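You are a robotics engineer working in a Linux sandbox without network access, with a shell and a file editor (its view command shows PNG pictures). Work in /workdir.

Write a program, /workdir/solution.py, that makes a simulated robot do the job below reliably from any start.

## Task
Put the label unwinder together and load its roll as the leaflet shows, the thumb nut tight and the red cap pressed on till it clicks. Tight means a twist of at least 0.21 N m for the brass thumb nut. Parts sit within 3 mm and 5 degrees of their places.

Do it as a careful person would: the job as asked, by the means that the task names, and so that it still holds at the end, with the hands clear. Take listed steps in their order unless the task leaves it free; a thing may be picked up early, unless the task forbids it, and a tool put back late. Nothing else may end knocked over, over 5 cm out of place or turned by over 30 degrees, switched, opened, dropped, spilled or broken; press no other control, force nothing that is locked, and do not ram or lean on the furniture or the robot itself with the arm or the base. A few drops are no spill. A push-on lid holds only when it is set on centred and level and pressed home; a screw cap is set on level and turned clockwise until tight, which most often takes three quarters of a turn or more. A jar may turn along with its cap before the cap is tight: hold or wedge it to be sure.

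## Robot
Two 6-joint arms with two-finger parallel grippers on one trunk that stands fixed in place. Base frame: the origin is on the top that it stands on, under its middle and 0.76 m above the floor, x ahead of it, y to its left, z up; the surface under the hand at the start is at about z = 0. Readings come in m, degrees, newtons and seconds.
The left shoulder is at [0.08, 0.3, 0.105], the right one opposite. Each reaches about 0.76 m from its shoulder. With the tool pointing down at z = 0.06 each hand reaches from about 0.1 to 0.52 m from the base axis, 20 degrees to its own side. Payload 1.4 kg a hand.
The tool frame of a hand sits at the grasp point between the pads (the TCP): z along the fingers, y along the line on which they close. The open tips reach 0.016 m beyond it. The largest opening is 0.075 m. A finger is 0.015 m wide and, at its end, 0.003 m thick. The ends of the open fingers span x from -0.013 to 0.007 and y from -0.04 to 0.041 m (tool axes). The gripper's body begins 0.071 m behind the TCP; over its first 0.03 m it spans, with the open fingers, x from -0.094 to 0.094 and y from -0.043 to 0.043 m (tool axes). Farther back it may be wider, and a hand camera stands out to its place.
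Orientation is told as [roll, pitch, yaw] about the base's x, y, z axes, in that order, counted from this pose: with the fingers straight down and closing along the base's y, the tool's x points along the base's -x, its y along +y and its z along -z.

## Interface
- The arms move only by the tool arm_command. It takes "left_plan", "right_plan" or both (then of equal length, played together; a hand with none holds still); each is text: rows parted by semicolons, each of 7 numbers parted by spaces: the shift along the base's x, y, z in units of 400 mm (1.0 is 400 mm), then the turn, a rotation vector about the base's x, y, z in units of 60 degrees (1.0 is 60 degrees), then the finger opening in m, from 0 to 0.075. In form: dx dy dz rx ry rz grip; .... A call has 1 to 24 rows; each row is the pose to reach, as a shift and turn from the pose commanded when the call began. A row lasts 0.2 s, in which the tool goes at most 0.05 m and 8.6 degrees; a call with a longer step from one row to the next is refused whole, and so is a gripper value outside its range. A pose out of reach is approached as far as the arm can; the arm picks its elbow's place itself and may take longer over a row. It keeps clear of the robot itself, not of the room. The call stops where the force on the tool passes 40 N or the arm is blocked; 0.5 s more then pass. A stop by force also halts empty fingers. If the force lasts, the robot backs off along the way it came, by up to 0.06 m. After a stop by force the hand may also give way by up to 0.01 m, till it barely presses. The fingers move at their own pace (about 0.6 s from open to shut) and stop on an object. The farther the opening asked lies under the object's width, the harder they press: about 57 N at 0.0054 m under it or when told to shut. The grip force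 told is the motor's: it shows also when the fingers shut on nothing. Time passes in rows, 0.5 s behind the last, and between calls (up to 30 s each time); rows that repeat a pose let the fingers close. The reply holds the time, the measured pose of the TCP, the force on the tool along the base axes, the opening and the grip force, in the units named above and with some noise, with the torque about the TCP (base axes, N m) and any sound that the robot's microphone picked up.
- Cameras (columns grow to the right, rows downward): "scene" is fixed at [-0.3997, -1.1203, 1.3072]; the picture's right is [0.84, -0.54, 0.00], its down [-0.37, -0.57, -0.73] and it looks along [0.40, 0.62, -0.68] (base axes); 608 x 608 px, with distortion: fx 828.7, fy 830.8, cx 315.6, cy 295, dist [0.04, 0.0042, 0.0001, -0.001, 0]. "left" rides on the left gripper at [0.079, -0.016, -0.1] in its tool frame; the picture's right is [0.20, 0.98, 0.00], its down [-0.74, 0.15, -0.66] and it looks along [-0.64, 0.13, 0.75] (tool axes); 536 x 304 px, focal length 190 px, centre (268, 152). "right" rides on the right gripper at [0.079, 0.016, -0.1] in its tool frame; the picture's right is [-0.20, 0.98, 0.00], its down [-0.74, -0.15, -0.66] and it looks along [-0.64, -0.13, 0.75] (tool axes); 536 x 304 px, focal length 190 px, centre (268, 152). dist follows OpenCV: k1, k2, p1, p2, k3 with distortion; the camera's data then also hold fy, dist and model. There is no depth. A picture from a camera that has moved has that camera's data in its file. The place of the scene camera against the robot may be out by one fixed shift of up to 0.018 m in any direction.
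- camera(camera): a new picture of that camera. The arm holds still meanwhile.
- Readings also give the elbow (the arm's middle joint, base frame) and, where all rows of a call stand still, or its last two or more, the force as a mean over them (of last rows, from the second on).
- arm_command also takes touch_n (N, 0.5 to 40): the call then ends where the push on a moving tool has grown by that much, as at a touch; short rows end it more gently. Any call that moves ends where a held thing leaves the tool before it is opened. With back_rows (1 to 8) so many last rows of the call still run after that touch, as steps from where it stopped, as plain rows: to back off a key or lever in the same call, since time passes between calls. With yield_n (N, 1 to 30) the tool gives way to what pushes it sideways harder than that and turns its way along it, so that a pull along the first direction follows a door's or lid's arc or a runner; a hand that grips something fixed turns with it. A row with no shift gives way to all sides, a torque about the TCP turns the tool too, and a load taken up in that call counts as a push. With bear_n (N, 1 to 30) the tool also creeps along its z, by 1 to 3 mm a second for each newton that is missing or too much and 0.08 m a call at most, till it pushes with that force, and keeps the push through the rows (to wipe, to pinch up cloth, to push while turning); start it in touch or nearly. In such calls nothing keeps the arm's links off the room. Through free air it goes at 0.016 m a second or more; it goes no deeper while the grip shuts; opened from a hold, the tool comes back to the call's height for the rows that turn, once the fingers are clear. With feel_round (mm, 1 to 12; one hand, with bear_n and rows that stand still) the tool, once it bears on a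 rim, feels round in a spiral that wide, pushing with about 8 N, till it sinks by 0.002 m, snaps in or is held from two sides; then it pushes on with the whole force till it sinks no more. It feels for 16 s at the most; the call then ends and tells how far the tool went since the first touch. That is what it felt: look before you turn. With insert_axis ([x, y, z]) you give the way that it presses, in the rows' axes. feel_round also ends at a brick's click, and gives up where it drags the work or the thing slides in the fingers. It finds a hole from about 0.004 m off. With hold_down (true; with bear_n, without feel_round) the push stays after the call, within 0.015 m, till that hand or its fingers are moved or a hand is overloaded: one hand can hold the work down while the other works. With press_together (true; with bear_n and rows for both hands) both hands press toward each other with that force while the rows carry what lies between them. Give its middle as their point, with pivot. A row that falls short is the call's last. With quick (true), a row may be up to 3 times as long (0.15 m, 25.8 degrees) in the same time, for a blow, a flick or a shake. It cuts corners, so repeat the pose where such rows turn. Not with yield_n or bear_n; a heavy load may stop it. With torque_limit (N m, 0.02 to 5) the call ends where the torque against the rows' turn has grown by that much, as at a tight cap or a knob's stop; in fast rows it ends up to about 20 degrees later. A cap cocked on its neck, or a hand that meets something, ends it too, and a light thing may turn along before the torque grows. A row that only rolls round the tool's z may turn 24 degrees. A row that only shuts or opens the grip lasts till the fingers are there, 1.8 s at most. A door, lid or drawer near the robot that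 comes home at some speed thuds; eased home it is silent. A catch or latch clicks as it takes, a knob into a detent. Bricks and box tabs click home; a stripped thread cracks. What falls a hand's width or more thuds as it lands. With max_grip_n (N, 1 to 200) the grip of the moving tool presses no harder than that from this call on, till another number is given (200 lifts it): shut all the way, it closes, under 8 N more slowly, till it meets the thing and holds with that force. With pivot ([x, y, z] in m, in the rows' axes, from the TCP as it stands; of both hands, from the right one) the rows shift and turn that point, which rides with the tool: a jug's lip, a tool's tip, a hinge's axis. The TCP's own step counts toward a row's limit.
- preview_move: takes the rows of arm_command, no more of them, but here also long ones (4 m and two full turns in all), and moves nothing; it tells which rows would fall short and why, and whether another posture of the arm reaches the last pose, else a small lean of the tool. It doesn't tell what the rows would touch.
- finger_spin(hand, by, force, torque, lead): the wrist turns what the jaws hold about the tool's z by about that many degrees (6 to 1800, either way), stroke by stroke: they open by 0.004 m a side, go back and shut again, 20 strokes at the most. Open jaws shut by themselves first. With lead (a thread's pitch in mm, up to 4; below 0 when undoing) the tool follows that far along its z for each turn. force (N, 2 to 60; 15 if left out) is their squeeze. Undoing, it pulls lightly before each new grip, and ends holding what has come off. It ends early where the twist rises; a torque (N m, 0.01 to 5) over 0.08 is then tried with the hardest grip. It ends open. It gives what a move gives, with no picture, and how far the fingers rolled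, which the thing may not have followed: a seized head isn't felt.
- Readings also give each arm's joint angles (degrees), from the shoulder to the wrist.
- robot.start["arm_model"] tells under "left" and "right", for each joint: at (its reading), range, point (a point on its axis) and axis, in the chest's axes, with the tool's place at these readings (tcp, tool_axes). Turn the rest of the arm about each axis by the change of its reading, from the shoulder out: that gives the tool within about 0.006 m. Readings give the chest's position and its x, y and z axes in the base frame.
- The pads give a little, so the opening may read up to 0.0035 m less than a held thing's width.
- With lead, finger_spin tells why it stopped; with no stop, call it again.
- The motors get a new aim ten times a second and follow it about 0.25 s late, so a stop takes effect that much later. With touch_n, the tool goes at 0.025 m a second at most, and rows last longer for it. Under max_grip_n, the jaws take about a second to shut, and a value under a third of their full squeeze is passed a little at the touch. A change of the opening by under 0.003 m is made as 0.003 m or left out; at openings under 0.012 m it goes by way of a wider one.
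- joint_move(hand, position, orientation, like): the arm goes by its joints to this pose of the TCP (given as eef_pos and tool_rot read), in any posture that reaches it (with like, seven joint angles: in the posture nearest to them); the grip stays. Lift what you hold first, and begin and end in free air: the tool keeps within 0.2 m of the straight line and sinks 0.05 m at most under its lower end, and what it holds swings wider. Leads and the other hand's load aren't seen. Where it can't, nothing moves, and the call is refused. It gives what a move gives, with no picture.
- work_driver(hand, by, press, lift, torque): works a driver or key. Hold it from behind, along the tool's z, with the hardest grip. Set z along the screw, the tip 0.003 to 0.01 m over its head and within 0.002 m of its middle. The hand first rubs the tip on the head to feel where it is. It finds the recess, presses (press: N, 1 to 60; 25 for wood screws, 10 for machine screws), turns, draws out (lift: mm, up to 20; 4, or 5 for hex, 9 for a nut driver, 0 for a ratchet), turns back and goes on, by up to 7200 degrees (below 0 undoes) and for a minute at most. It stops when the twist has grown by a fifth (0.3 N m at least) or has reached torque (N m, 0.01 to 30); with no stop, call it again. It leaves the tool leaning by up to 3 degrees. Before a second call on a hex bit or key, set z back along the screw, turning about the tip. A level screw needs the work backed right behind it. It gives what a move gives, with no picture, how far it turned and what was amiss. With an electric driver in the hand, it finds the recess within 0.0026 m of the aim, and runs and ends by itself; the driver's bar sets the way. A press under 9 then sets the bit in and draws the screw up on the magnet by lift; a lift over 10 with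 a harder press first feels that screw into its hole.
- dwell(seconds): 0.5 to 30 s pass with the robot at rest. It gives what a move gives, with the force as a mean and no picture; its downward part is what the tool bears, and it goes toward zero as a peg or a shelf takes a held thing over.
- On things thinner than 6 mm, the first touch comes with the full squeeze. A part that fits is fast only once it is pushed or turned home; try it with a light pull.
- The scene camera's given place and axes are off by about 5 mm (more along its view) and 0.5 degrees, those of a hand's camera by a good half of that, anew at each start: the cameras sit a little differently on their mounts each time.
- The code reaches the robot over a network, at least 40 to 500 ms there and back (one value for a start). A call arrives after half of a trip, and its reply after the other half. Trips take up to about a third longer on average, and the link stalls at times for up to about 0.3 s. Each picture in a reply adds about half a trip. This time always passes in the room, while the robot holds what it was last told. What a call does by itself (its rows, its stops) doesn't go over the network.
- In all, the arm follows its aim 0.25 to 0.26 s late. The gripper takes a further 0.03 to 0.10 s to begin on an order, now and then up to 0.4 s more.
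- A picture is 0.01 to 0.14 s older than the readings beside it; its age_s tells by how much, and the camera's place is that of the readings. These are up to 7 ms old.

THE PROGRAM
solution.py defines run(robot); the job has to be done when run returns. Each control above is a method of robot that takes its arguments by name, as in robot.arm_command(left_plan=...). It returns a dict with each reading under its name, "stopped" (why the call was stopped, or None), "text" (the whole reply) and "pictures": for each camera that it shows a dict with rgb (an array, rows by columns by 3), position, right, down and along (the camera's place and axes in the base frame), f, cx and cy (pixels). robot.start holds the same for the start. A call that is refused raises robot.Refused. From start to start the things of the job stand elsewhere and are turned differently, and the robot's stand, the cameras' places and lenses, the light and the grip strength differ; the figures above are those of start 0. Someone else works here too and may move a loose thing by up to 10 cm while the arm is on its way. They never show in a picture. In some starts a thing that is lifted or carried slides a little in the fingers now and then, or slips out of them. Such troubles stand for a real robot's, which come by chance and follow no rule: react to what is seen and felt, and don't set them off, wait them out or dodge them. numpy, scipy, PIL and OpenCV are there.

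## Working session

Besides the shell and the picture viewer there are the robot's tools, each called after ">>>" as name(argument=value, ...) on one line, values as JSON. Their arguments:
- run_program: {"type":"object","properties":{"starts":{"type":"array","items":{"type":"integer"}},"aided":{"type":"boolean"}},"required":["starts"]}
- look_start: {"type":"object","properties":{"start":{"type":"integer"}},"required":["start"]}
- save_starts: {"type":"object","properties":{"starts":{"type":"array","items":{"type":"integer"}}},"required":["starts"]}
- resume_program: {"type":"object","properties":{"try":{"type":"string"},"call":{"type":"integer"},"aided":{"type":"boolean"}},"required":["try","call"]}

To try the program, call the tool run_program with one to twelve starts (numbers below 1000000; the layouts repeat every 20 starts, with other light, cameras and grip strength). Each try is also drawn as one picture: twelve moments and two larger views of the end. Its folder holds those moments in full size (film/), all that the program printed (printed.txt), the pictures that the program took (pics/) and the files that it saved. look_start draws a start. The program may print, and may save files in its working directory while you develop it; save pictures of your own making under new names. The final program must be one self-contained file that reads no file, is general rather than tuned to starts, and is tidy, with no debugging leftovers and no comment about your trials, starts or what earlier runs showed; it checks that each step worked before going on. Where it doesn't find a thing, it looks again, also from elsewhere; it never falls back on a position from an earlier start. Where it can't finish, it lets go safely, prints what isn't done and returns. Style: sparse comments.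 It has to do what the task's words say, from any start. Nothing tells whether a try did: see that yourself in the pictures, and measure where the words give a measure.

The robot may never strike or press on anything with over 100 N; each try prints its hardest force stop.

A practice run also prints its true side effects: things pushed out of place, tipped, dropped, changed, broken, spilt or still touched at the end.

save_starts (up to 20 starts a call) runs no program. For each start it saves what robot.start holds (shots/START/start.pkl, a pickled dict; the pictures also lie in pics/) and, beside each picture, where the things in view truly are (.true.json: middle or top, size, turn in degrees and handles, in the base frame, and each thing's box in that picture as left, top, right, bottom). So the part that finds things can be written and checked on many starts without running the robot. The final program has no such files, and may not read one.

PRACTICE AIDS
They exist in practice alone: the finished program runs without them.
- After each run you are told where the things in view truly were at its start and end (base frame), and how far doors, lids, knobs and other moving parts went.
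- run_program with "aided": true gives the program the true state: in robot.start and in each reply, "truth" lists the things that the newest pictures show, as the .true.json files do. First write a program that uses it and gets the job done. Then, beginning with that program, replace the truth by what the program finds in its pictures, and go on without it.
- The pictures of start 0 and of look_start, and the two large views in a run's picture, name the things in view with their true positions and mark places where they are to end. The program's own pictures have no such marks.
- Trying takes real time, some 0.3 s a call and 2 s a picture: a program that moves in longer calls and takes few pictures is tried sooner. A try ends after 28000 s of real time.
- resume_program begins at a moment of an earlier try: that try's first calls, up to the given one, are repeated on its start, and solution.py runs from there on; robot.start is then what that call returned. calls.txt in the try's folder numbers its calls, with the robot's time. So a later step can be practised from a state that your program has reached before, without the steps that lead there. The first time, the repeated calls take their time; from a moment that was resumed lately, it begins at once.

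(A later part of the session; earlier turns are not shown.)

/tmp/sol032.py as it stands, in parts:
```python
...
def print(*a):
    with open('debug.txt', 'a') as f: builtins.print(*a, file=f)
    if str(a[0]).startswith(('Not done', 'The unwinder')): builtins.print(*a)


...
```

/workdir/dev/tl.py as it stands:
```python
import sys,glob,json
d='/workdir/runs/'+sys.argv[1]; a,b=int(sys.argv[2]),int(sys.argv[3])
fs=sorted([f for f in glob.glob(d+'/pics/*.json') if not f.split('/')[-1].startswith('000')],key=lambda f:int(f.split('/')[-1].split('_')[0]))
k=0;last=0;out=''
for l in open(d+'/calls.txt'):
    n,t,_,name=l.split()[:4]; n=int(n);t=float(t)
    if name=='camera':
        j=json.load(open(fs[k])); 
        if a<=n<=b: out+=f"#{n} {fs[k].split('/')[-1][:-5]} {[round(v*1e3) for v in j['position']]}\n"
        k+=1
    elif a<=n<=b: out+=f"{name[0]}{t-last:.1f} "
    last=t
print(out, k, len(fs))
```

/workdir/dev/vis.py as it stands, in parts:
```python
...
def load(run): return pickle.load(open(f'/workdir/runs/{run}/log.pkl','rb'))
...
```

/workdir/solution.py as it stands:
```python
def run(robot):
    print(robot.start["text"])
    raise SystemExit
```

```bash
cd /workdir; cat dev/lg.py; cat dev/z_dev.py; ls runs/032_start84; cat dev/mk.sh; cat dev/x0.py
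```

```text
import pickle,sys
L=pickle.load(open('/workdir/runs/%s/log.pkl'%sys.argv[1],'rb'))
for n in range(int(sys.argv[2]),int(sys.argv[3])+1):
    name,k,o=L[n]; h='left' if 'left_plan' in k else 'right'
    if name!='camera': print(n,h[0],*[o[h+'_'+q] for q in ('eef_pos','tool_rot','ft_force','wrist_torque','opening')],{a:b for a,b in k.items() if a not in('left_plan','right_plan','insert_axis')} or '')
    else: print(n,'camera')


import pickle, time
np.set_printoptions(suppress=True, linewidth=200)
TRUE = {'base': 'unwinder base', 'label roll': 'blank label roll', 'thumb nut': 'brass thumb nut', 'red cap': 'red post cap'}
DEV = {'T': {}, 'n': 0, 'draw': True, 'log': [], 'k': 0}


import builtins
def print(*a):
    with open('debug.txt', 'a') as f: builtins.print(*a, file=f)
    if str(a[0]).startswith(('Not done', 'The unwinder')): builtins.print(*a)


class Logged:
    def __init__(s, robot):
        s.r = robot; s.start = robot.start; s.Refused = robot.Refused; DEV['log'].append(('start', {}, robot.start)); s.note(robot.start)
    def note(s, o):
        for t in o.get('truth') or []: DEV['T'][t['name']] = t
    def __getattr__(s, name):
        if name.startswith('__') or name == 'r': raise AttributeError(name)
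        def call(**k):
            o = getattr(s.r, name)(**k); DEV['n'] += 1; s.note(o)
            DEV['log'].append((name, k, o if name != 'camera' else {**o, 'pictures': {c: {a: b for a, b in p.items() if a != 'rgb'} for c, p in o['pictures'].items()}}))
            opts = {a: (np.round(b, 3).tolist() if not isinstance(b, (str, bool)) else b) for a, b in k.items() if not a.endswith('_plan')}
            if name != 'camera' and (o['stopped'] or opts or o.get('heard')):
                h = k.get('hand') or ('left' if 'left_plan' in k else 'right')
                extra = [l for l in o['text'].split('\n') if l.strip() and not l.startswith(('left_', 'right_', 't:', 'chest', 'left joints', 'right joints', 'stopped in'))]
                print('#%d' % DEV['n'], name, opts, 't', o['t'], 'F', o[h + '_ft_force'], 'M', o[h + '_wrist_torque'], 'op', o[h + '_opening'], o[h + '_finger_force'], 'STOP', o['stopped'], extra)
            return o
        return call
    def __getstate__(s): return {}


def mm(v): return (np.asarray(v) * 1e3).round(1)


def debug(kind, *a):
    n = '#%d' % DEV['n']
    if kind in ('track', 'adopt', 'peg'):
        shot, thing, fit, good, reach = a; P = thing.pose(fit.x); t = DEV['T'].get(TRUE.get(thing.name, thing.name))
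        print(n, kind, thing.name, 'OK' if good else 'FAIL', 'sup %.2f sh %.2f su %.1f re %.1f' % (fit.support, fit.share, fit.surprise, reach), mm(P[:3, 3]), 'true', t and t['centre'], t and t.get('tilt', ''), *(['inhand', mm(thing.local(fit.x)[:3, 3]), (fit.x[thing.index[3:5]] / DEG).round(1)] if isinstance(thing.parent, Hand) else []))
        if DEV['draw'] and (not good or thing.parent is not None):
            k = 3; im = cv2.resize((255 * (shot.rgb[:, :, ::-1] / 255) ** .7).astype(np.uint8), None, fx=k, fy=k, interpolation=cv2.INTER_CUBIC)
            for th, tr in [(thing, fit.trace)]:
                for p, e, st in zip(shot.pixels(apply(shot.view(th, fit.x), tr.points)), tr.misses(fit.x), tr.strength):
                    cv2.circle(im, tuple(int(v) for v in np.round((p * k - .5) * 16)), 12, (0, 255, 0) if abs(e) < .9 and st > 2 else (0, 0, 255), -1, cv2.LINE_AA, 4)
            cv2.imwrite('fit_%03d_%s.jpg' % (DEV['n'], thing.name.split()[-1]), im)
    elif kind == 'way':
        if a[0] > .8: print(n, 'way %.2f' % a[0], mm(a[1][:3, 3]), a[1][:3, 2].round(2))
    elif kind == 'examine':
        t = DEV['T'].get(TRUE.get(a[0], a[0])); print(n, kind, a[0], '%.2f' % a[1], mm(a[2]), a[3].round(2), 'true', t and (t['centre'], t['tilt']))
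    elif kind == 'grasp':
        hand, part, goal = a; print(n, 'grasp miss (tool)', mm((inverse(goal) @ hand.pose())[:3, 3]), (rotvec((inverse(goal) @ hand.pose())[:3, :3]) / DEG).round(1), 'F', hand.reading('ft_force'))
    elif kind == 'held':
        hand, part = a; x = hand.belief.mean; print(n, 'held', part.name, mm(part.local(x)[:3, 3]), 'dx', mm(x[part.index[:3]]), (x[part.index[3:]] / DEG).round(1), 'op', hand.opening, hand.reading('finger_force'), 'F', hand.reading('ft_force'))
    elif kind in ('aim', 'low'):
        hand, part, top = a; P = part.pose(); print(n, kind, part.name, mm(P[:3, 3] - top), 'tilt', (P[:2, 2] / DEG).round(1), 'F', hand.reading('ft_force'), 'op', hand.opening)
    else:
        print(n, kind, *[v.round(3) if isinstance(v, np.ndarray) else round(v, 2) if isinstance(v, float) else v for v in a])


def flatten(o, memo=None):
    memo = {} if memo is None else memo
    if isinstance(o, Logged): return ('@robot',)
    if type(o).__name__ in OWN:
        if id(o) in memo: return ('@ref', id(o))
        memo[id(o)] = 1
        return ('@obj', id(o), type(o).__name__, {k: flatten(v, memo) for k, v in o.__dict__.items()})
    if type(o) in (list, set, tuple): return ('@seq', type(o).__name__, [flatten(v, memo) for v in o])
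    if isinstance(o, dict): return ('@dict', [(flatten(k, memo), flatten(v, memo)) for k, v in o.items()])
    return ('@val', tuple(o) if isinstance(o, Seat) else o)


def unflatten(f, robot, memo):
    if f[0] == '@robot': return robot
    if f[0] == '@ref': return memo[f[1]]
    if f[0] == '@obj':
        o = memo[f[1]] = object.__new__(globals()[f[2]])
        for k, v in f[3].items(): o.__dict__[k] = unflatten(v, robot, memo)
        return o
    if f[0] == '@seq': return {'list': list, 'set': set, 'tuple': tuple}[f[1]](unflatten(v, robot, memo) for v in f[2])
    if f[0] == '@dict': return {unflatten(k, robot, memo): unflatten(v, robot, memo) for k, v in f[1]}
    return f[1]


OWN = {'Job', 'Hand', 'Scene', 'Belief', 'Chain', 'ArmErrors', 'Posture', 'Part', 'Base', 'Thing', 'Shot'}


def checkpoint(job, name):
    if name not in ('hub', 'thumb'): return print('CHECKPOINT', name, DEV['n'])
    print('CHECKPOINT', name, DEV['n']); pickle.dump((DEV['n'], flatten(job)), open('state_%s.pkl' % name, 'wb'))


def restore(robot, path):
    DEV['n'], f = pickle.load(open(path, 'rb')); job = unflatten(f, robot, {})
    for old, new in zip(job.scene.parts, Scene(Belief()).parts):
        old.__dict__.update({k: v for k, v in new.__dict__.items() if k not in ('belief', 'index', 'parent', 'anchor', 'lost', 'only_seen_from', 'home', 'seen_by', 'taken_from', 'may_have_fallen')})
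    for hand in (job.right, job.left): hand.__dict__.setdefault('album', [])
    job.__dict__.setdefault('grasps', [])
    return job


def run(robot):
    try: experiment(Logged(robot))
    finally: pickle.dump(DEV['log'], open('log.pkl', 'wb')); print('cpu', time.process_time())
calls.txt
debug.txt
film
film.png
fit_023_base.jpg
fit_079_collar.jpg
fit_081_collar.jpg
fit_083_collar.jpg
fit_085_collar.jpg
fit_087_collar.jpg
fit_100_collar.jpg
fit_103_collar.jpg
fit_108_collar.jpg
fit_110_collar.jpg
fit_112_collar.jpg
fit_114_collar.jpg
fit_127_flange.jpg
fit_129_flange.jpg
fit_131_collar.jpg
fit_131_flange.jpg
fit_133_collar.jpg
fit_133_flange.jpg
fit_135_collar.jpg
fit_135_flange.jpg
fit_149_flange.jpg
fit_152_flange.jpg
fit_166_roll.jpg
fit_168_roll.jpg
fit_171_flange.jpg
fit_171_roll.jpg
fit_173_flange.jpg
fit_173_roll.jpg
fit_175_flange.jpg
fit_175_roll.jpg
fit_177_flange.jpg
fit_177_roll.jpg
fit_179_flange.jpg
fit_179_roll.jpg
fit_181_flange.jpg
fit_181_roll.jpg
fit_187_roll.jpg
fit_190_flange.jpg
fit_190_roll.jpg
fit_205_flange.jpg
fit_207_flange.jpg
fit_210_flange.jpg
fit_212_flange.jpg
fit_214_flange.jpg
fit_216_flange.jpg
fit_223_flange.jpg
fit_226_flange.jpg
fit_241_nut.jpg
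fit_243_nut.jpg
fit_246_flange.jpg
fit_246_nut.jpg
fit_248_flange.jpg
fit_248_nut.jpg
fit_250_flange.jpg
fit_250_nut.jpg
fit_253_nut.jpg
fit_256_flange.jpg
fit_256_nut.jpg
fit_258_flange.jpg
fit_258_nut.jpg
fit_260_flange.jpg
fit_266_flange.jpg
fit_275_flange.jpg
fit_283_flange.jpg
fit_290_flange.jpg
fit_297_flange.jpg
fit_304_flange.jpg
fit_313_flange.jpg
fit_320_flange.jpg
fit_327_flange.jpg
fit_334_flange.jpg
fit_343_flange.jpg
fit_351_flange.jpg
fit_357_flange.jpg
fit_384_flange.jpg
fit_384_nut.jpg
fit_402_roller.jpg
fit_404_roller.jpg
fit_407_flange.jpg
fit_407_roller.jpg
fit_409_flange.jpg
fit_409_roller.jpg
fit_411_flange.jpg
fit_411_roller.jpg
fit_413_flange.jpg
fit_413_roller.jpg
fit_415_flange.jpg
fit_415_roller.jpg
fit_425_roller.jpg
fit_428_flange.jpg
fit_428_roller.jpg
fit_443_cap.jpg
fit_445_cap.jpg
fit_448_cap.jpg
fit_448_flange.jpg
fit_450_cap.jpg
fit_450_flange.jpg
fit_452_cap.jpg
fit_452_flange.jpg
fit_455_cap.jpg
fit_462_cap.jpg
fit_462_flange.jpg
log.pkl
pics
printed.txt
solution.py
state_hub.pkl
state_thumb.pkl
#!/bin/bash
cd /workdir/dev && cat a_core.py b_vision.py c_find.py d_hand.py e_job.py f_run.py z_dev.py "$@" > ../solution.py && python3 -m py_compile ../solution.py && rm -rf ../__pycache__


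def experiment(robot):
    Job(robot).run()
```

```bash
cd /workdir; cp dev/final041.py solution.py; cat > dev/swf.py <<'EOF'
import pickle,sys,glob,numpy as np
np.set_printoptions(suppress=True,linewidth=220,precision=0)
for d in sorted(glob.glob('/workdir/runs/%s_start*'%sys.argv[1])):
    try: L=pickle.load(open(d+'/log.pkl','rb'))
    except Exception as e: continue
    F=[];st=[]
    for n,(name,k,o) in enumerate(L):
        if 'torque_limit' in k:
            h='left' if 'left_plan' in k else 'right'
            F.append(o[h+'_ft_force']); st.append('-' if not o['stopped'] else ('F' if 'force' in o['stopped'] else 'T'))
    F=np.array(F)
    print(d.split('/')[-1],''.join(st))
    print('   lat',np.hypot(F[:,0],F[:,1]),'\n   z  ',F[:,2])
EOF
python3 dev/swf.py 032; python3 dev/swf.py 031
```

```text
032_start84 -----------T
   lat [1. 3. 2. 3. 2. 1. 1. 0. 2. 1. 1. 1.] 
   z   [-0.  2.  2.  2.  1.  1.  0.  1.  0. -0.  1.  0.]
032_start85 ------------T
   lat [1. 1. 1. 2. 1. 2. 4. 3. 1. 1. 4. 3. 2.] 
   z   [ 1. -0.  1.  2.  1.  0.  4. -1.  1. -1.  4.  3.  3.]
032_start86 ------------T
   lat [2. 3. 2. 4. 2. 2. 2. 2. 2. 2. 2. 3. 1.] 
   z   [ 3.  2.  2.  1.  2. -0. -1.  1. -0.  2. -0.  3.  2.]
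032_start87 ------------T
   lat [2. 2. 2. 2. 1. 1. 2. 1. 1. 3. 2. 4. 1.] 
   z   [ 1.  2. -0.  2.  0. -0.  0. -0.  0.  1.  1.  1.  1.]
032_start88 ------------T
   lat [2. 3. 3. 2. 3. 1. 3. 0. 5. 1. 1. 1. 2.] 
   z   [ 2.  2.  1.  0.  0. -1. -0.  2.  1.  1.  0.  0.  1.]
032_start89 -----------T
   lat [2. 0. 1. 1. 2. 0. 2. 2. 0. 3. 1. 1.] 
   z   [ 0.  0. -0.  0.  2. -1.  0.  0. -0.  1.  1.  1.]
032_start90 -----------T
   lat [1. 3. 2. 2. 2. 2. 1. 1. 2. 3. 2. 1.] 
   z   [ 0.  2.  2.  0.  2.  2. -0. -0.  2.  4.  1.  1.]
032_start91 ------------T
   lat [2. 1. 1. 3. 4. 1. 5. 2. 2. 2. 2. 2. 1.] 
   z   [ 1.  1.  2.  2.  2.  2.  4.  3.  4.  3.  3. -0.  1.]
032_start92 ------------T
   lat [2. 3. 2. 0. 3. 0. 2. 2. 1. 3. 1. 1. 2.] 
   z   [ 0.  0.  2.  0.  1. -0.  2.  1.  0.  1. -0.  1.  0.]
032_start93 ------------T
   lat [0. 2. 4. 1. 2. 1. 1. 3. 2. 0. 4. 2. 1.] 
   z   [ 0.  2.  3.  0.  3.  0.  1.  1.  0. -0.  2. -0.  2.]
032_start94 ------------T
   lat [2. 1. 3. 2. 4. 2. 0. 1. 5. 1. 4. 1. 1.] 
   z   [ 2. -0.  3.  0.  0.  1.  2.  0.  2.  1.  3.  0.  0.]
032_start95 ------------T
   lat [0. 1. 1. 3. 2. 2. 1. 2. 3. 3. 2. 0. 1.] 
   z   [-1. -3. -1.  0.  1. -2.  2.  2.  2.  2. -0. -1. -0.]
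031_start72 ------------T
   lat [2. 1. 1. 1. 3. 1. 1. 1. 2. 0. 2. 2. 1.] 
   z   [ 0. -1. -0.  0.  1. -1.  1. -0.  1.  0.  1.  0.  0.]
031_start73 ------------T
   lat [2. 2. 1. 3. 0. 3. 2. 1. 0. 1. 4. 1. 1.] 
   z   [ 3.  1. -0.  1.  2. -0.  2. -0.  1.  2.  1.  1.  1.]
031_start74 ------------T
   lat [1. 1. 1. 3. 1. 3. 2. 2. 2. 3. 4. 1. 2.] 
   z   [-0. -0.  1.  1.  0.  0. -0.  1.  3.  2.  2.  2.  1.]
031_start75 ------------T
   lat [1. 2. 3. 2. 1. 1. 1. 3. 1. 0. 3. 1. 2.] 
   z   [-0.  1.  1.  0. -0. -0. -0.  1. -0.  0.  2.  0.  1.]
031_start76 ------------T
   lat [1. 3. 4. 4. 4. 1. 3. 4. 3. 3. 1. 2. 2.] 
   z   [2. 1. 1. 4. 0. 1. 4. 2. 2. 1. 1. 2. 1.]
031_start77 ------------T
   lat [2. 1. 2. 2. 2. 2. 4. 1. 3. 1. 2. 2. 2.] 
   z   [ 2.  1.  1.  1.  3.  4.  3. -1.  2.  1.  1.  2.  1.]
031_start78 ------------T
   lat [4. 2. 1. 2. 3. 3. 2. 1. 3. 1. 3. 2. 1.] 
   z   [ 1.  1.  2.  2.  2.  0.  2. -0.  2. -1.  2. -0.  1.]
031_start79 ------------T
   lat [1. 1. 1. 2. 3. 2. 2. 3. 1. 0. 2. 2. 1.] 
   z   [ 1.  0.  0.  0.  1.  1.  3. -0.  1.  0. -0.  1.  2.]
031_start80 ---------------T
   lat [2. 1. 1. 2. 2. 3. 5. 1. 5. 1. 5. 2. 2. 1. 0. 2.] 
   z   [-0.  4. -0.  1.  0.  1.  2. -1. -3.  0.  3. -0.  0.  2.  3. -0.]
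031_start81 ------------T
   lat [2. 4. 4. 1. 2. 1. 3. 1. 1. 1. 3. 2. 2.] 
   z   [ 3.  3.  2.  1.  1.  2.  2.  1. -1.  0.  2.  2.  1.]
031_start82 ------------T
   lat [1. 3. 1. 2. 1. 1. 2. 2. 2. 2. 2. 1. 2.] 
   z   [-0.  2.  2.  2.  2. -0.  2. -0.  1.  2.  1.  0.  1.]
031_start83 ------------T
   lat [3. 2. 2. 1. 3. 0. 1. 1. 1. 2. 2. 3. 1.] 
   z   [ 2. -0. -0.  1.  0.  3.  1. -0.  0.  0.  1.  0.  1.]
```

```bash
cd /workdir; diff runs/033_start96/solution.py runs/041_start108/solution.py; sed -n 1,5p runs/041_start114/calls.txt | cut -c1-300; sed -n 312,320p runs/041_start114/calls.txt | cut -c1-1500; ls runs | awk -F_ '{print $1}' | uniq -c | tr '\n' ' '
```

```text
1586,1587c1586,1591
<         hand.held = None
<         hand.set_grip(wide(hand.opening))
---
>         part, hand.held, opening = hand.held, None, hand.opening
>         if part in self.scene.flanges:
>             # The fingertips may rest on the disc, so they come off it before they open wide.
>             hand.set_grip(opening + 5 * MM)
>             hand.rise(4 * MM)
>         hand.set_grip(wide(opening))
1 4.0 s arm_command
2 6.4 s arm_command
3 10.4 s arm_command
4 10.4 s camera
5 12.1 s arm_command
312 375.2 s dwell
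313 376.8 s arm_command
314 382.2 s arm_command
315 382.2 s camera
316 383.2 s arm_command
317 385.4 s arm_command
318 392.0 s arm_command
319 393.8 s arm_command
320 397.8 s arm_command
      1 003       1 004       5 005       1 006       1 007       1 008       1 009       1 010       1 011       1 012       1 013       2 014       1 015       1 016       6 017       8 018      11 019      12 020       5 021       8 022       1 023       2 024       4 025       6 026       6 027      12 028       6 029      12 030      12 031      12 032      12 033       2 034       1 035       1 036       1 037       1 038       1 039       1 040      12 041       1 042       1 043 
```

```bash
cd /workdir; cat > dev/fst.py <<'EOF'
import pickle,sys,glob,numpy as np
tot=0
for d in sorted(glob.glob('/workdir/runs/0[23]*_start*')):
    try: L=pickle.load(open(d+'/log.pkl','rb'))
    except Exception as e: continue
    for n,(name,k,o) in enumerate(L):
        if 'torque_limit' in k: tot+=1
        if n and o.get('stopped') and 'force on the tool' in o['stopped']:
            print(d.split('/')[-1],n,[a for a in k],o['stopped'][:100])
print(tot)
EOF
python3 dev/fst.py
```

```text
022_start14 113 ['right_plan'] stopped in row 3 (right hand): the force on the tool passed its limit at 40 N (the readings are from
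023_start0 69 ['right_plan'] stopped in row 3 (right hand): the force on the tool passed its limit at 40 N (the readings are from
023_start0 95 ['right_plan'] stopped in row 3 (right hand): the force on the tool passed its limit at 47 N (the readings are from
028_start21 312 ['right_plan', 'torque_limit'] stopped in row 10 (right hand): the force on the tool passed its limit at 40 N (the readings are fro
028_start47 506 ['right_plan', 'bear_n', 'insert_axis'] stopped in row 5 (right hand): the force on the tool passed its limit at 60 N (the readings are from
028_start59 278 ['right_plan'] stopped in row 2 (right hand): the force on the tool passed its limit at 44 N (the readings are from
028_start59 305 ['right_plan'] stopped in row 3 (right hand): the force on the tool passed its limit at 40 N (the readings are from
028_start59 328 ['right_plan'] stopped in row 11 (right hand): the force on the tool passed its limit at 40 N (the readings are fro
028_start59 354 ['right_plan'] stopped in row 3 (right hand): the force on the tool passed its limit at 43 N (the readings are from
810
```

```bash
cd /workdir; python3 dev/lg.py 028_start21 296 318; python3 - <<'EOF'
import pickle
L=pickle.load(open('/workdir/runs/028_start21/log.pkl','rb'))
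print(L[312][2]['text'])
for r in L[312][1]['right_plan'].split(';'): print(r)
EOF
python3 dev/tl.py 041_start119 340 366; ls runs/041_start114/pics | grep -E "^3(4|5|6)"
```

```text
296 r [0.1727, -0.0794, 0.1451] [1.0, -1.8, 64.3] [0.2, -1.7, -2.3] [0.05, 0.03, 0.0] 0.0749 
297 r [0.1715, -0.0836, 0.1489] [1.1, -1.2, 64.2] [-0.3, 0.0, -1.0] [0.0, -0.01, -0.01] 0.0749 
298 camera
299 camera
300 r [0.2412, 0.0155, 0.1529] [0.9, -2.8, 62.0] [-1.3, -3.9, -2.5] [0.02, 0.01, -0.01] 0.0499 
301 r [0.2427, 0.0153, 0.1469] [0.9, -2.1, 61.6] [1.3, 1.6, 0.5] [-0.01, 0.0, -0.01] 0.0499 
302 camera
303 r [0.244, 0.0178, 0.1027] [0.9, -1.6, 61.5] [-0.2, 0.5, 1.1] [-0.04, 0.02, -0.01] 0.0499 
304 r [0.2419, 0.0167, 0.1061] [0.9, -1.9, 61.3] [0.9, 1.6, 0.1] [0.03, 0.02, -0.03] 0.0499 
305 r [0.2411, 0.015, 0.1064] [1.0, -1.7, 61.2] [0.2, 0.2, -0.4] [-0.03, 0.01, 0.02] 0.0426 
306 r [0.2435, 0.0199, 0.1077] [-2.1, -1.7, 151.2] [1.7, 2.6, 0.7] [-0.07, -0.03, -0.01] 0.0426 
307 camera
308 r [0.2407, 0.0206, 0.108] [-2.1, -1.6, 151.6] [0.2, 0.5, -0.5] [0.01, -0.01, -0.01] 0.0426 
309 r [0.2409, 0.0203, 0.1084] [-2.2, -1.2, 151.8] [0.4, -0.1, 0.2] [0.04, -0.01, 0.0] 0.0426 
310 r [0.2417, 0.0201, 0.1077] [-2.1, -1.2, 151.8] [0.2, 0.2, 0.7] [-0.02, -0.01, -0.01] 0.0426 
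311 r [0.2427, 0.0194, 0.1092] [-2.1, -1.0, 152.1] [-0.1, -0.5, -0.2] [0.01, -0.03, -0.01] 0.0275 {'max_grip_n': 25}
312 r [0.2414, 0.0161, 0.1083] [-0.5, -2.0, 86.7] [-0.2, 1.9, 1.9] [-0.03, -0.09, 0.0] 0.0278 {'torque_limit': 0.15}
313 r [0.2412, 0.0163, 0.1083] [-0.5, -2.0, 86.8] [0.7, -0.1, 0.4] [-0.04, 0.01, 0.01] 0.0426 
314 r [0.2441, 0.0166, 0.1045] [-0.5, -1.9, 106.0] [-1.2, -1.9, -2.1] [-0.01, 0.0, -0.03] 0.0426 
315 camera
316 r [0.2414, 0.0186, 0.1064] [-0.6, -2.2, 107.0] [0.7, 2.6, 1.1] [-0.01, 0.02, 0.02] 0.0426 
317 r [0.2417, 0.0186, 0.1063] [-0.5, -2.4, 107.1] [0.7, 0.9, -0.2] [-0.04, -0.01, 0.06] 0.0298 {'max_grip_n': 200}
318 r [0.2408, 0.0185, 0.1076] [-0.4, -2.1, 105.3] [0.0, -1.3, 0.1] [0.0, -0.02, -0.01] 0.0298 
t: 538.1
left_eef_pos: [0.249, 0.2981, 0.1716]
left_tool_rot: [-2.0, -10.8, 1.4]
left_ft_force: [0.5, 0.5, 0.5]
left_wrist_torque: [0.02, 0.01, -0.02]
left_opening: 0.0528
left_finger_force: 0.0
left_joint angles: [-1.1, -17.2, 0.0, 107.5, 78.9, 88.1, 0.2]
left_elbow: [0.002, 0.2989, 0.3571]
right_eef_pos: [0.2414, 0.0161, 0.1083]
right_tool_rot: [-0.5, -2.0, 86.7]
right_ft_force: [-0.2, 1.9, 1.9]
right_wrist_torque: [-0.03, -0.09, 0.0]
right_opening: 0.0278
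right_finger_force: 22.0
right_joint angles: [62.8, 28.0, 0.0, 73.0, 76.9, 89.7, -23.8]
right_elbow: [0.1259, -0.172, 0.3381]
right joints allow a turn about the tool's z of: [150.0, -90.0]
chest position: [-0.0, -0.0, 0.1051]
chest axes: [[1.0, 0.0, 0.0], [0.0, 1.0, 0.0], [0.0, 0.0, 1.0]]
stops so far: 1, the hardest at 40 N
stopped in row 10 (right hand): the force on the tool passed its limit at 40 N (the readings are from after the stop); the commanded pose is now the measured one
-0.00190 0.00069 -0.00364 0.00213 0.00799 -0.12506 0.00000
 -0.00182 0.00012 -0.00415 0.00211 0.01300 -0.25023 0.00000
 -0.00178 -0.00047 -0.00464 0.00209 0.01792 -0.37541 0.00000
 -0.00178 -0.00106 -0.00511 0.00208 0.02276 -0.50059 0.00000
 -0.00181 -0.00164 -0.00555 0.00209 0.02751 -0.62577 0.00000
 -0.00188 -0.00221 -0.00596 0.00213 0.03219 -0.75096 0.00000
 -0.00198 -0.00276 -0.00634 0.00223 0.03680 -0.87614 0.00000
 -0.00211 -0.00327 -0.00669 0.00238 0.04135 -1.00133 0.00000
 -0.00227 -0.00374 -0.00701 0.00260 0.04586 -1.12652 0.00000
 -0.00246 -0.00416 -0.00730 0.00290 0.05032 -1.25171 0.00000
 -0.00268 -0.00453 -0.00755 0.00327 0.05476 -1.37690 0.00000
 -0.00290 -0.00483 -0.00777 0.00372 0.05918 -1.50209 0.00000
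 -0.00314 -0.00507 -0.00795 0.00426 0.06360 -1.62728 0.00000
 -0.00339 -0.00524 -0.00810 0.00489 0.06803 -1.75247 0.00000
 -0.00363 -0.00534 -0.00822 0.00560 0.07248 -1.87765 0.00000
 -0.00387 -0.00536 -0.00829 0.00640 0.07696 -2.00284 0.00000
 -0.00410 -0.00532 -0.00834 0.00728 0.08150 -2.12803 0.00000
 -0.00432 -0.00521 -0.00834 0.00824 0.08609 -2.25321 0.00000
 -0.00451 -0.00502 -0.00832 0.00926 0.09077 -2.37839 0.00000
 -0.00469 -0.00478 -0.00825 0.01035 0.09553 -2.50357 0.00000
 -0.00483 -0.00447 -0.00816 0.01147 0.10040 -2.62874 0.00000
 -0.00495 -0.00410 -0.00803 0.01263 0.10539 -2.75391 0.00000
 -0.00504 -0.00368 -0.00787 0.01378 0.11051 -2.87907 0.00000
 -0.00510 -0.00322 -0.00768 -0.01486 -0.11527 2.99125 0.00000
#340 380_right [236, -122, 208]
a0.9 a2.0 a6.2 d1.6 a1.6 a5.4 #347 388_right [236, -124, 209]
a0.9 a0.8 a0.8 a2.1 a5.4 d1.6 a1.8 a5.5 #356 397_right [238, -120, 207]
a0.9 a0.8 a0.7 a2.0 a4.7 a1.6 a2.8 #364 406_right [180, -149, 203]
a1.0 a0.8  151 151
346_right.json
346_right.png
354_right.json
354_right.png
360_right.json
360_right.png
```

View /workdir/runs/041_start119/film.png

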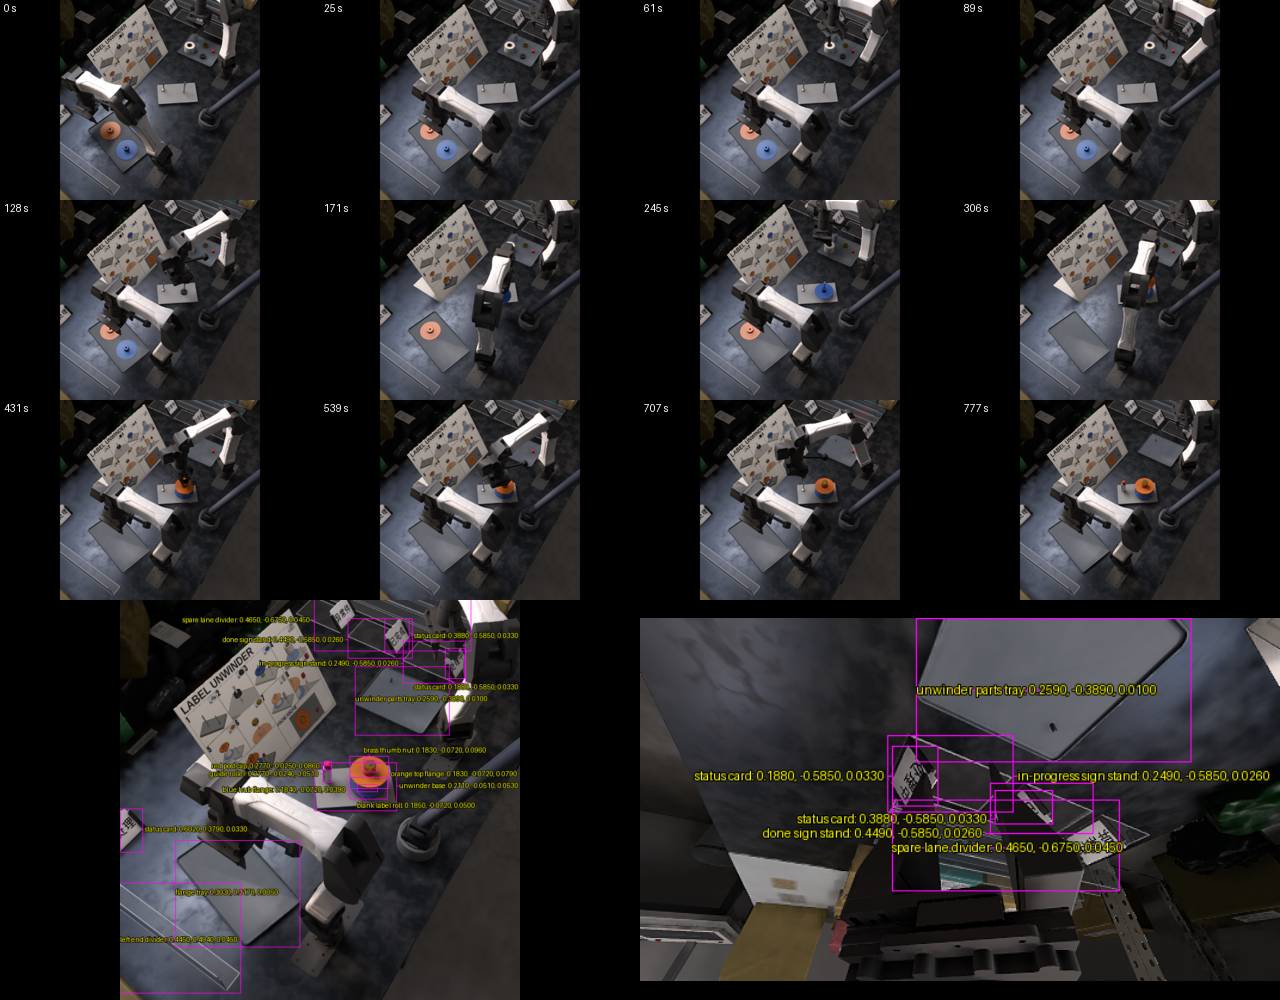

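```bash
cd /workdir; cmp solution.py dev/final041.py && echo restored; sed -n 959,982p solution.py; sed -n 1215,1300p solution.py; grep -n "def seated_at" -A3 solution.py; grep -n "screw_down" dev/*.py | head
```

```text
restored
class Scene:
    """What is known about the things, kept up to date from the hand cameras."""

    def __init__(self, belief):
        self.belief = belief
        self.base, self.landmark = Base(belief, "base"), None
        self.collar = Part(belief, "brake collar", [(16.7, 0, 12)], 4.1, GREY,
                           Seat(SPINDLE, 0.107, 0.029, PLATE_TOP), tilts=[90])
        self.blue = Part(belief, "blue hub flange", [(48.4, 0, 3), (12.2, 3, 24), (10.1, 24, 26)], 4.1, BLUE,
                         Seat(SPINDLE, 0.107, 0.028, 0.026), gripped=1)
        self.roll = Part(belief, "label roll", [(29.1, 0, 42)], 12.6, GREY,
                         Seat(SPINDLE, 0.052, 0.031, 0.029), tilts=[90])
        self.orange = Part(belief, "orange top flange", [(48.4, 0, 3), (15.9, 3, 16.8)], 4.1, ORANGE,
                           Seat(SPINDLE, 0.107, 0.073, 0.071), gripped=1)
        self.nut = Part(belief, "thumb nut", [(14.1, 4.3, 16), (8, 0, 4.3)], 4.1, BRASS,
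                        Seat(SPINDLE, 0.107, 0.097, 0.088), tilts=[180, 90])
        self.roller = Part(belief, "guide roller", [(10.9, 0, 50)], 3, GREY,
                           Seat(POST, 0.087, 0.028, FOOT_TOP), tilts=[90, 72])
        self.cap = Part(belief, "red cap", [(8.9, 0, 13), (6.1, 15.5, 16)], 3.8, RED,
                        Seat(POST, 0.087, 0.082, 0.078), tilts=[180, 90, 135], blind=True)
        self.parts = [self.collar, self.blue, self.roll, self.orange, self.nut, self.roller, self.cap]
        self.flanges = [self.blue, self.orange]
        self.small_parts = [self.roll, self.roller, self.collar, self.nut, self.cap]

                 for x, z in np.linspace(start, end, int(np.hypot(*(end - start)) / 10) + 2)]) * MM
FINGER_SKIN = np.array([[x, y, -back] for back in np.linspace(-12, 64, 13)
                        for x in np.linspace(np.interp(back, [-12, -1, 64], [-7, -15, -82]), 8, 11)
                        for y in np.linspace(0, np.interp(back, [-12, -1, 25, 66], [2, 3, 9, 25]), 3)]) * MM
LEANS = np.arange(0, 26, 5) * DEG
SWIVELS = np.array([0, 20, -20, 40, -40, 50, -50, 65, -65, 80, -80]) * DEG
CARRY_GRIP_N = 30
TIGHT_NM = 0.32


def clearance(points, things):
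    """The least distance of the points from the things, counting all that is under them as taken."""
    least = np.inf
    for thing in things:
        local = apply(inverse(thing.pose()), points)
        for axis, radius, _, high in thing.solids:
            sideways = np.linalg.norm(local[:, :2] - axis, axis=1) - radius
            least = min(least, np.maximum(sideways, local[:, 2] - high).min())
    return least


def gripping(point, yaw, lean):
    axes = tool_axes(yaw, lean)
    return frame(point - axes @ GRIP_POINT, axes)


def grasp_pose(part, spot, yaw, lean):
    """The tool's pose when it holds the part upright on the spot."""
    lowest = part.grip_bottom + 1.5 * MM + 8 * MM * np.cos(lean) + 6 * MM * np.sin(lean)
    return gripping(spot + max(lowest, part.height - 26 * MM) * UP, yaw, lean)


def turning_grasps(part, bearing):
    """Shallow grasps, each with a lean to set the part down at; first those that turn it most towards upright."""
    axis, least, ways = part.pose()[:3, 2], 11.5 * MM, []
    level, lowest = np.array([0, 10, -10, 20, -20, 30]) * DEG, np.r_[-np.inf, -np.inf, part.spot()[2] + least]
    on_end, reach = abs(axis[2]) > 0.9, max(least, part.height - least)
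    if on_end:
        ways = [(part.spot() + reach * UP, bearing + swivel, turn * DEG) for swivel in SWIVELS for turn in (90, -90)]
    else:
        for top in [top for top in (axis, -axis) if top[2] > -0.2] if part.reversible else [axis]:
            point = np.maximum(part.middle() + top * (reach - part.height / 2), lowest)
            yaw, tilt = np.arctan2(top[1], top[0]), np.arccos(top[2])
            turn = min(tilt, np.pi / 2) if tilt < 105 * DEG else tilt - np.pi / 2
            ways += [(point, yaw, turn), (point, yaw + np.pi, -turn)]
    for share in [0] if part.upright() else [1, 0.91, 0.84, 0]:
        lows = np.arange(-34, 0, 4) * DEG if share else level
        for askew, low, (point, yaw, turn) in product([0] if on_end else [0, 18, -18], lows, ways):
            first, second = (low, low + share * abs(turn))[::1 if turn > 0 else -1]
            yield gripping(point, yaw + askew * DEG, first), second
    for lean, across in product(level, [] if on_end else [90, -90]):
        yield gripping(np.maximum(part.middle(), lowest), np.arctan2(axis[1], axis[0]) + across * DEG, lean), lean


def placing(part, hold, spot, yaw, lean):
    """The tool's pose at which the part, so held, or else a fingertip comes down on the spot."""
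    pose = part.resting(spot, tool_axes(yaw, lean) @ hold[:3, :3]) @ inverse(hold)
    return raised(pose, max(0.0, spot[2] + FINGERTIP - pose[2, 3]))


def wide(span):
    return min(span + 0.022, Hand.OPEN)


class Job:
    def __init__(self, robot):
        self.robot, self.belief = robot, Belief()
        self.right, self.left = (Hand(robot, self.belief, side) for side in ("right", "left"))
        self.scene = Scene(self.belief)
        self.studied, self.grasps, self.attempt, self.tight = [], [], 0, False
        self.nut_lift = 2 * MM  # keeps the fingertips off the wider hub under the nut

    def other(self, hand):
        return self.left if hand is self.right else self.right

    def park(self, hand):
        if gap(hand.pose(), hand.rest)[0] > 0.03:
            hand.travel(hand.rest)

    def travel(self, hand, goal):
        self.park(self.other(hand))
        hand.travel(goal)

    def look(self, hand, *wanted):
        return self.scene.update(hand.shoot(), wanted)

349:    def seated_at(self, height):
350-        return height < self.seat.rest + 3 * MM
351-
352-    def looks_right(self, colour, bleached=False):
dev/f_run.py:583:    def screw_down(self, hand):
dev/f_run.py:651:                self.screw_down(hand)
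dev/final041.py:1783:    def screw_down(self, hand):
dev/final041.py:1849:                self.screw_down(hand)
```

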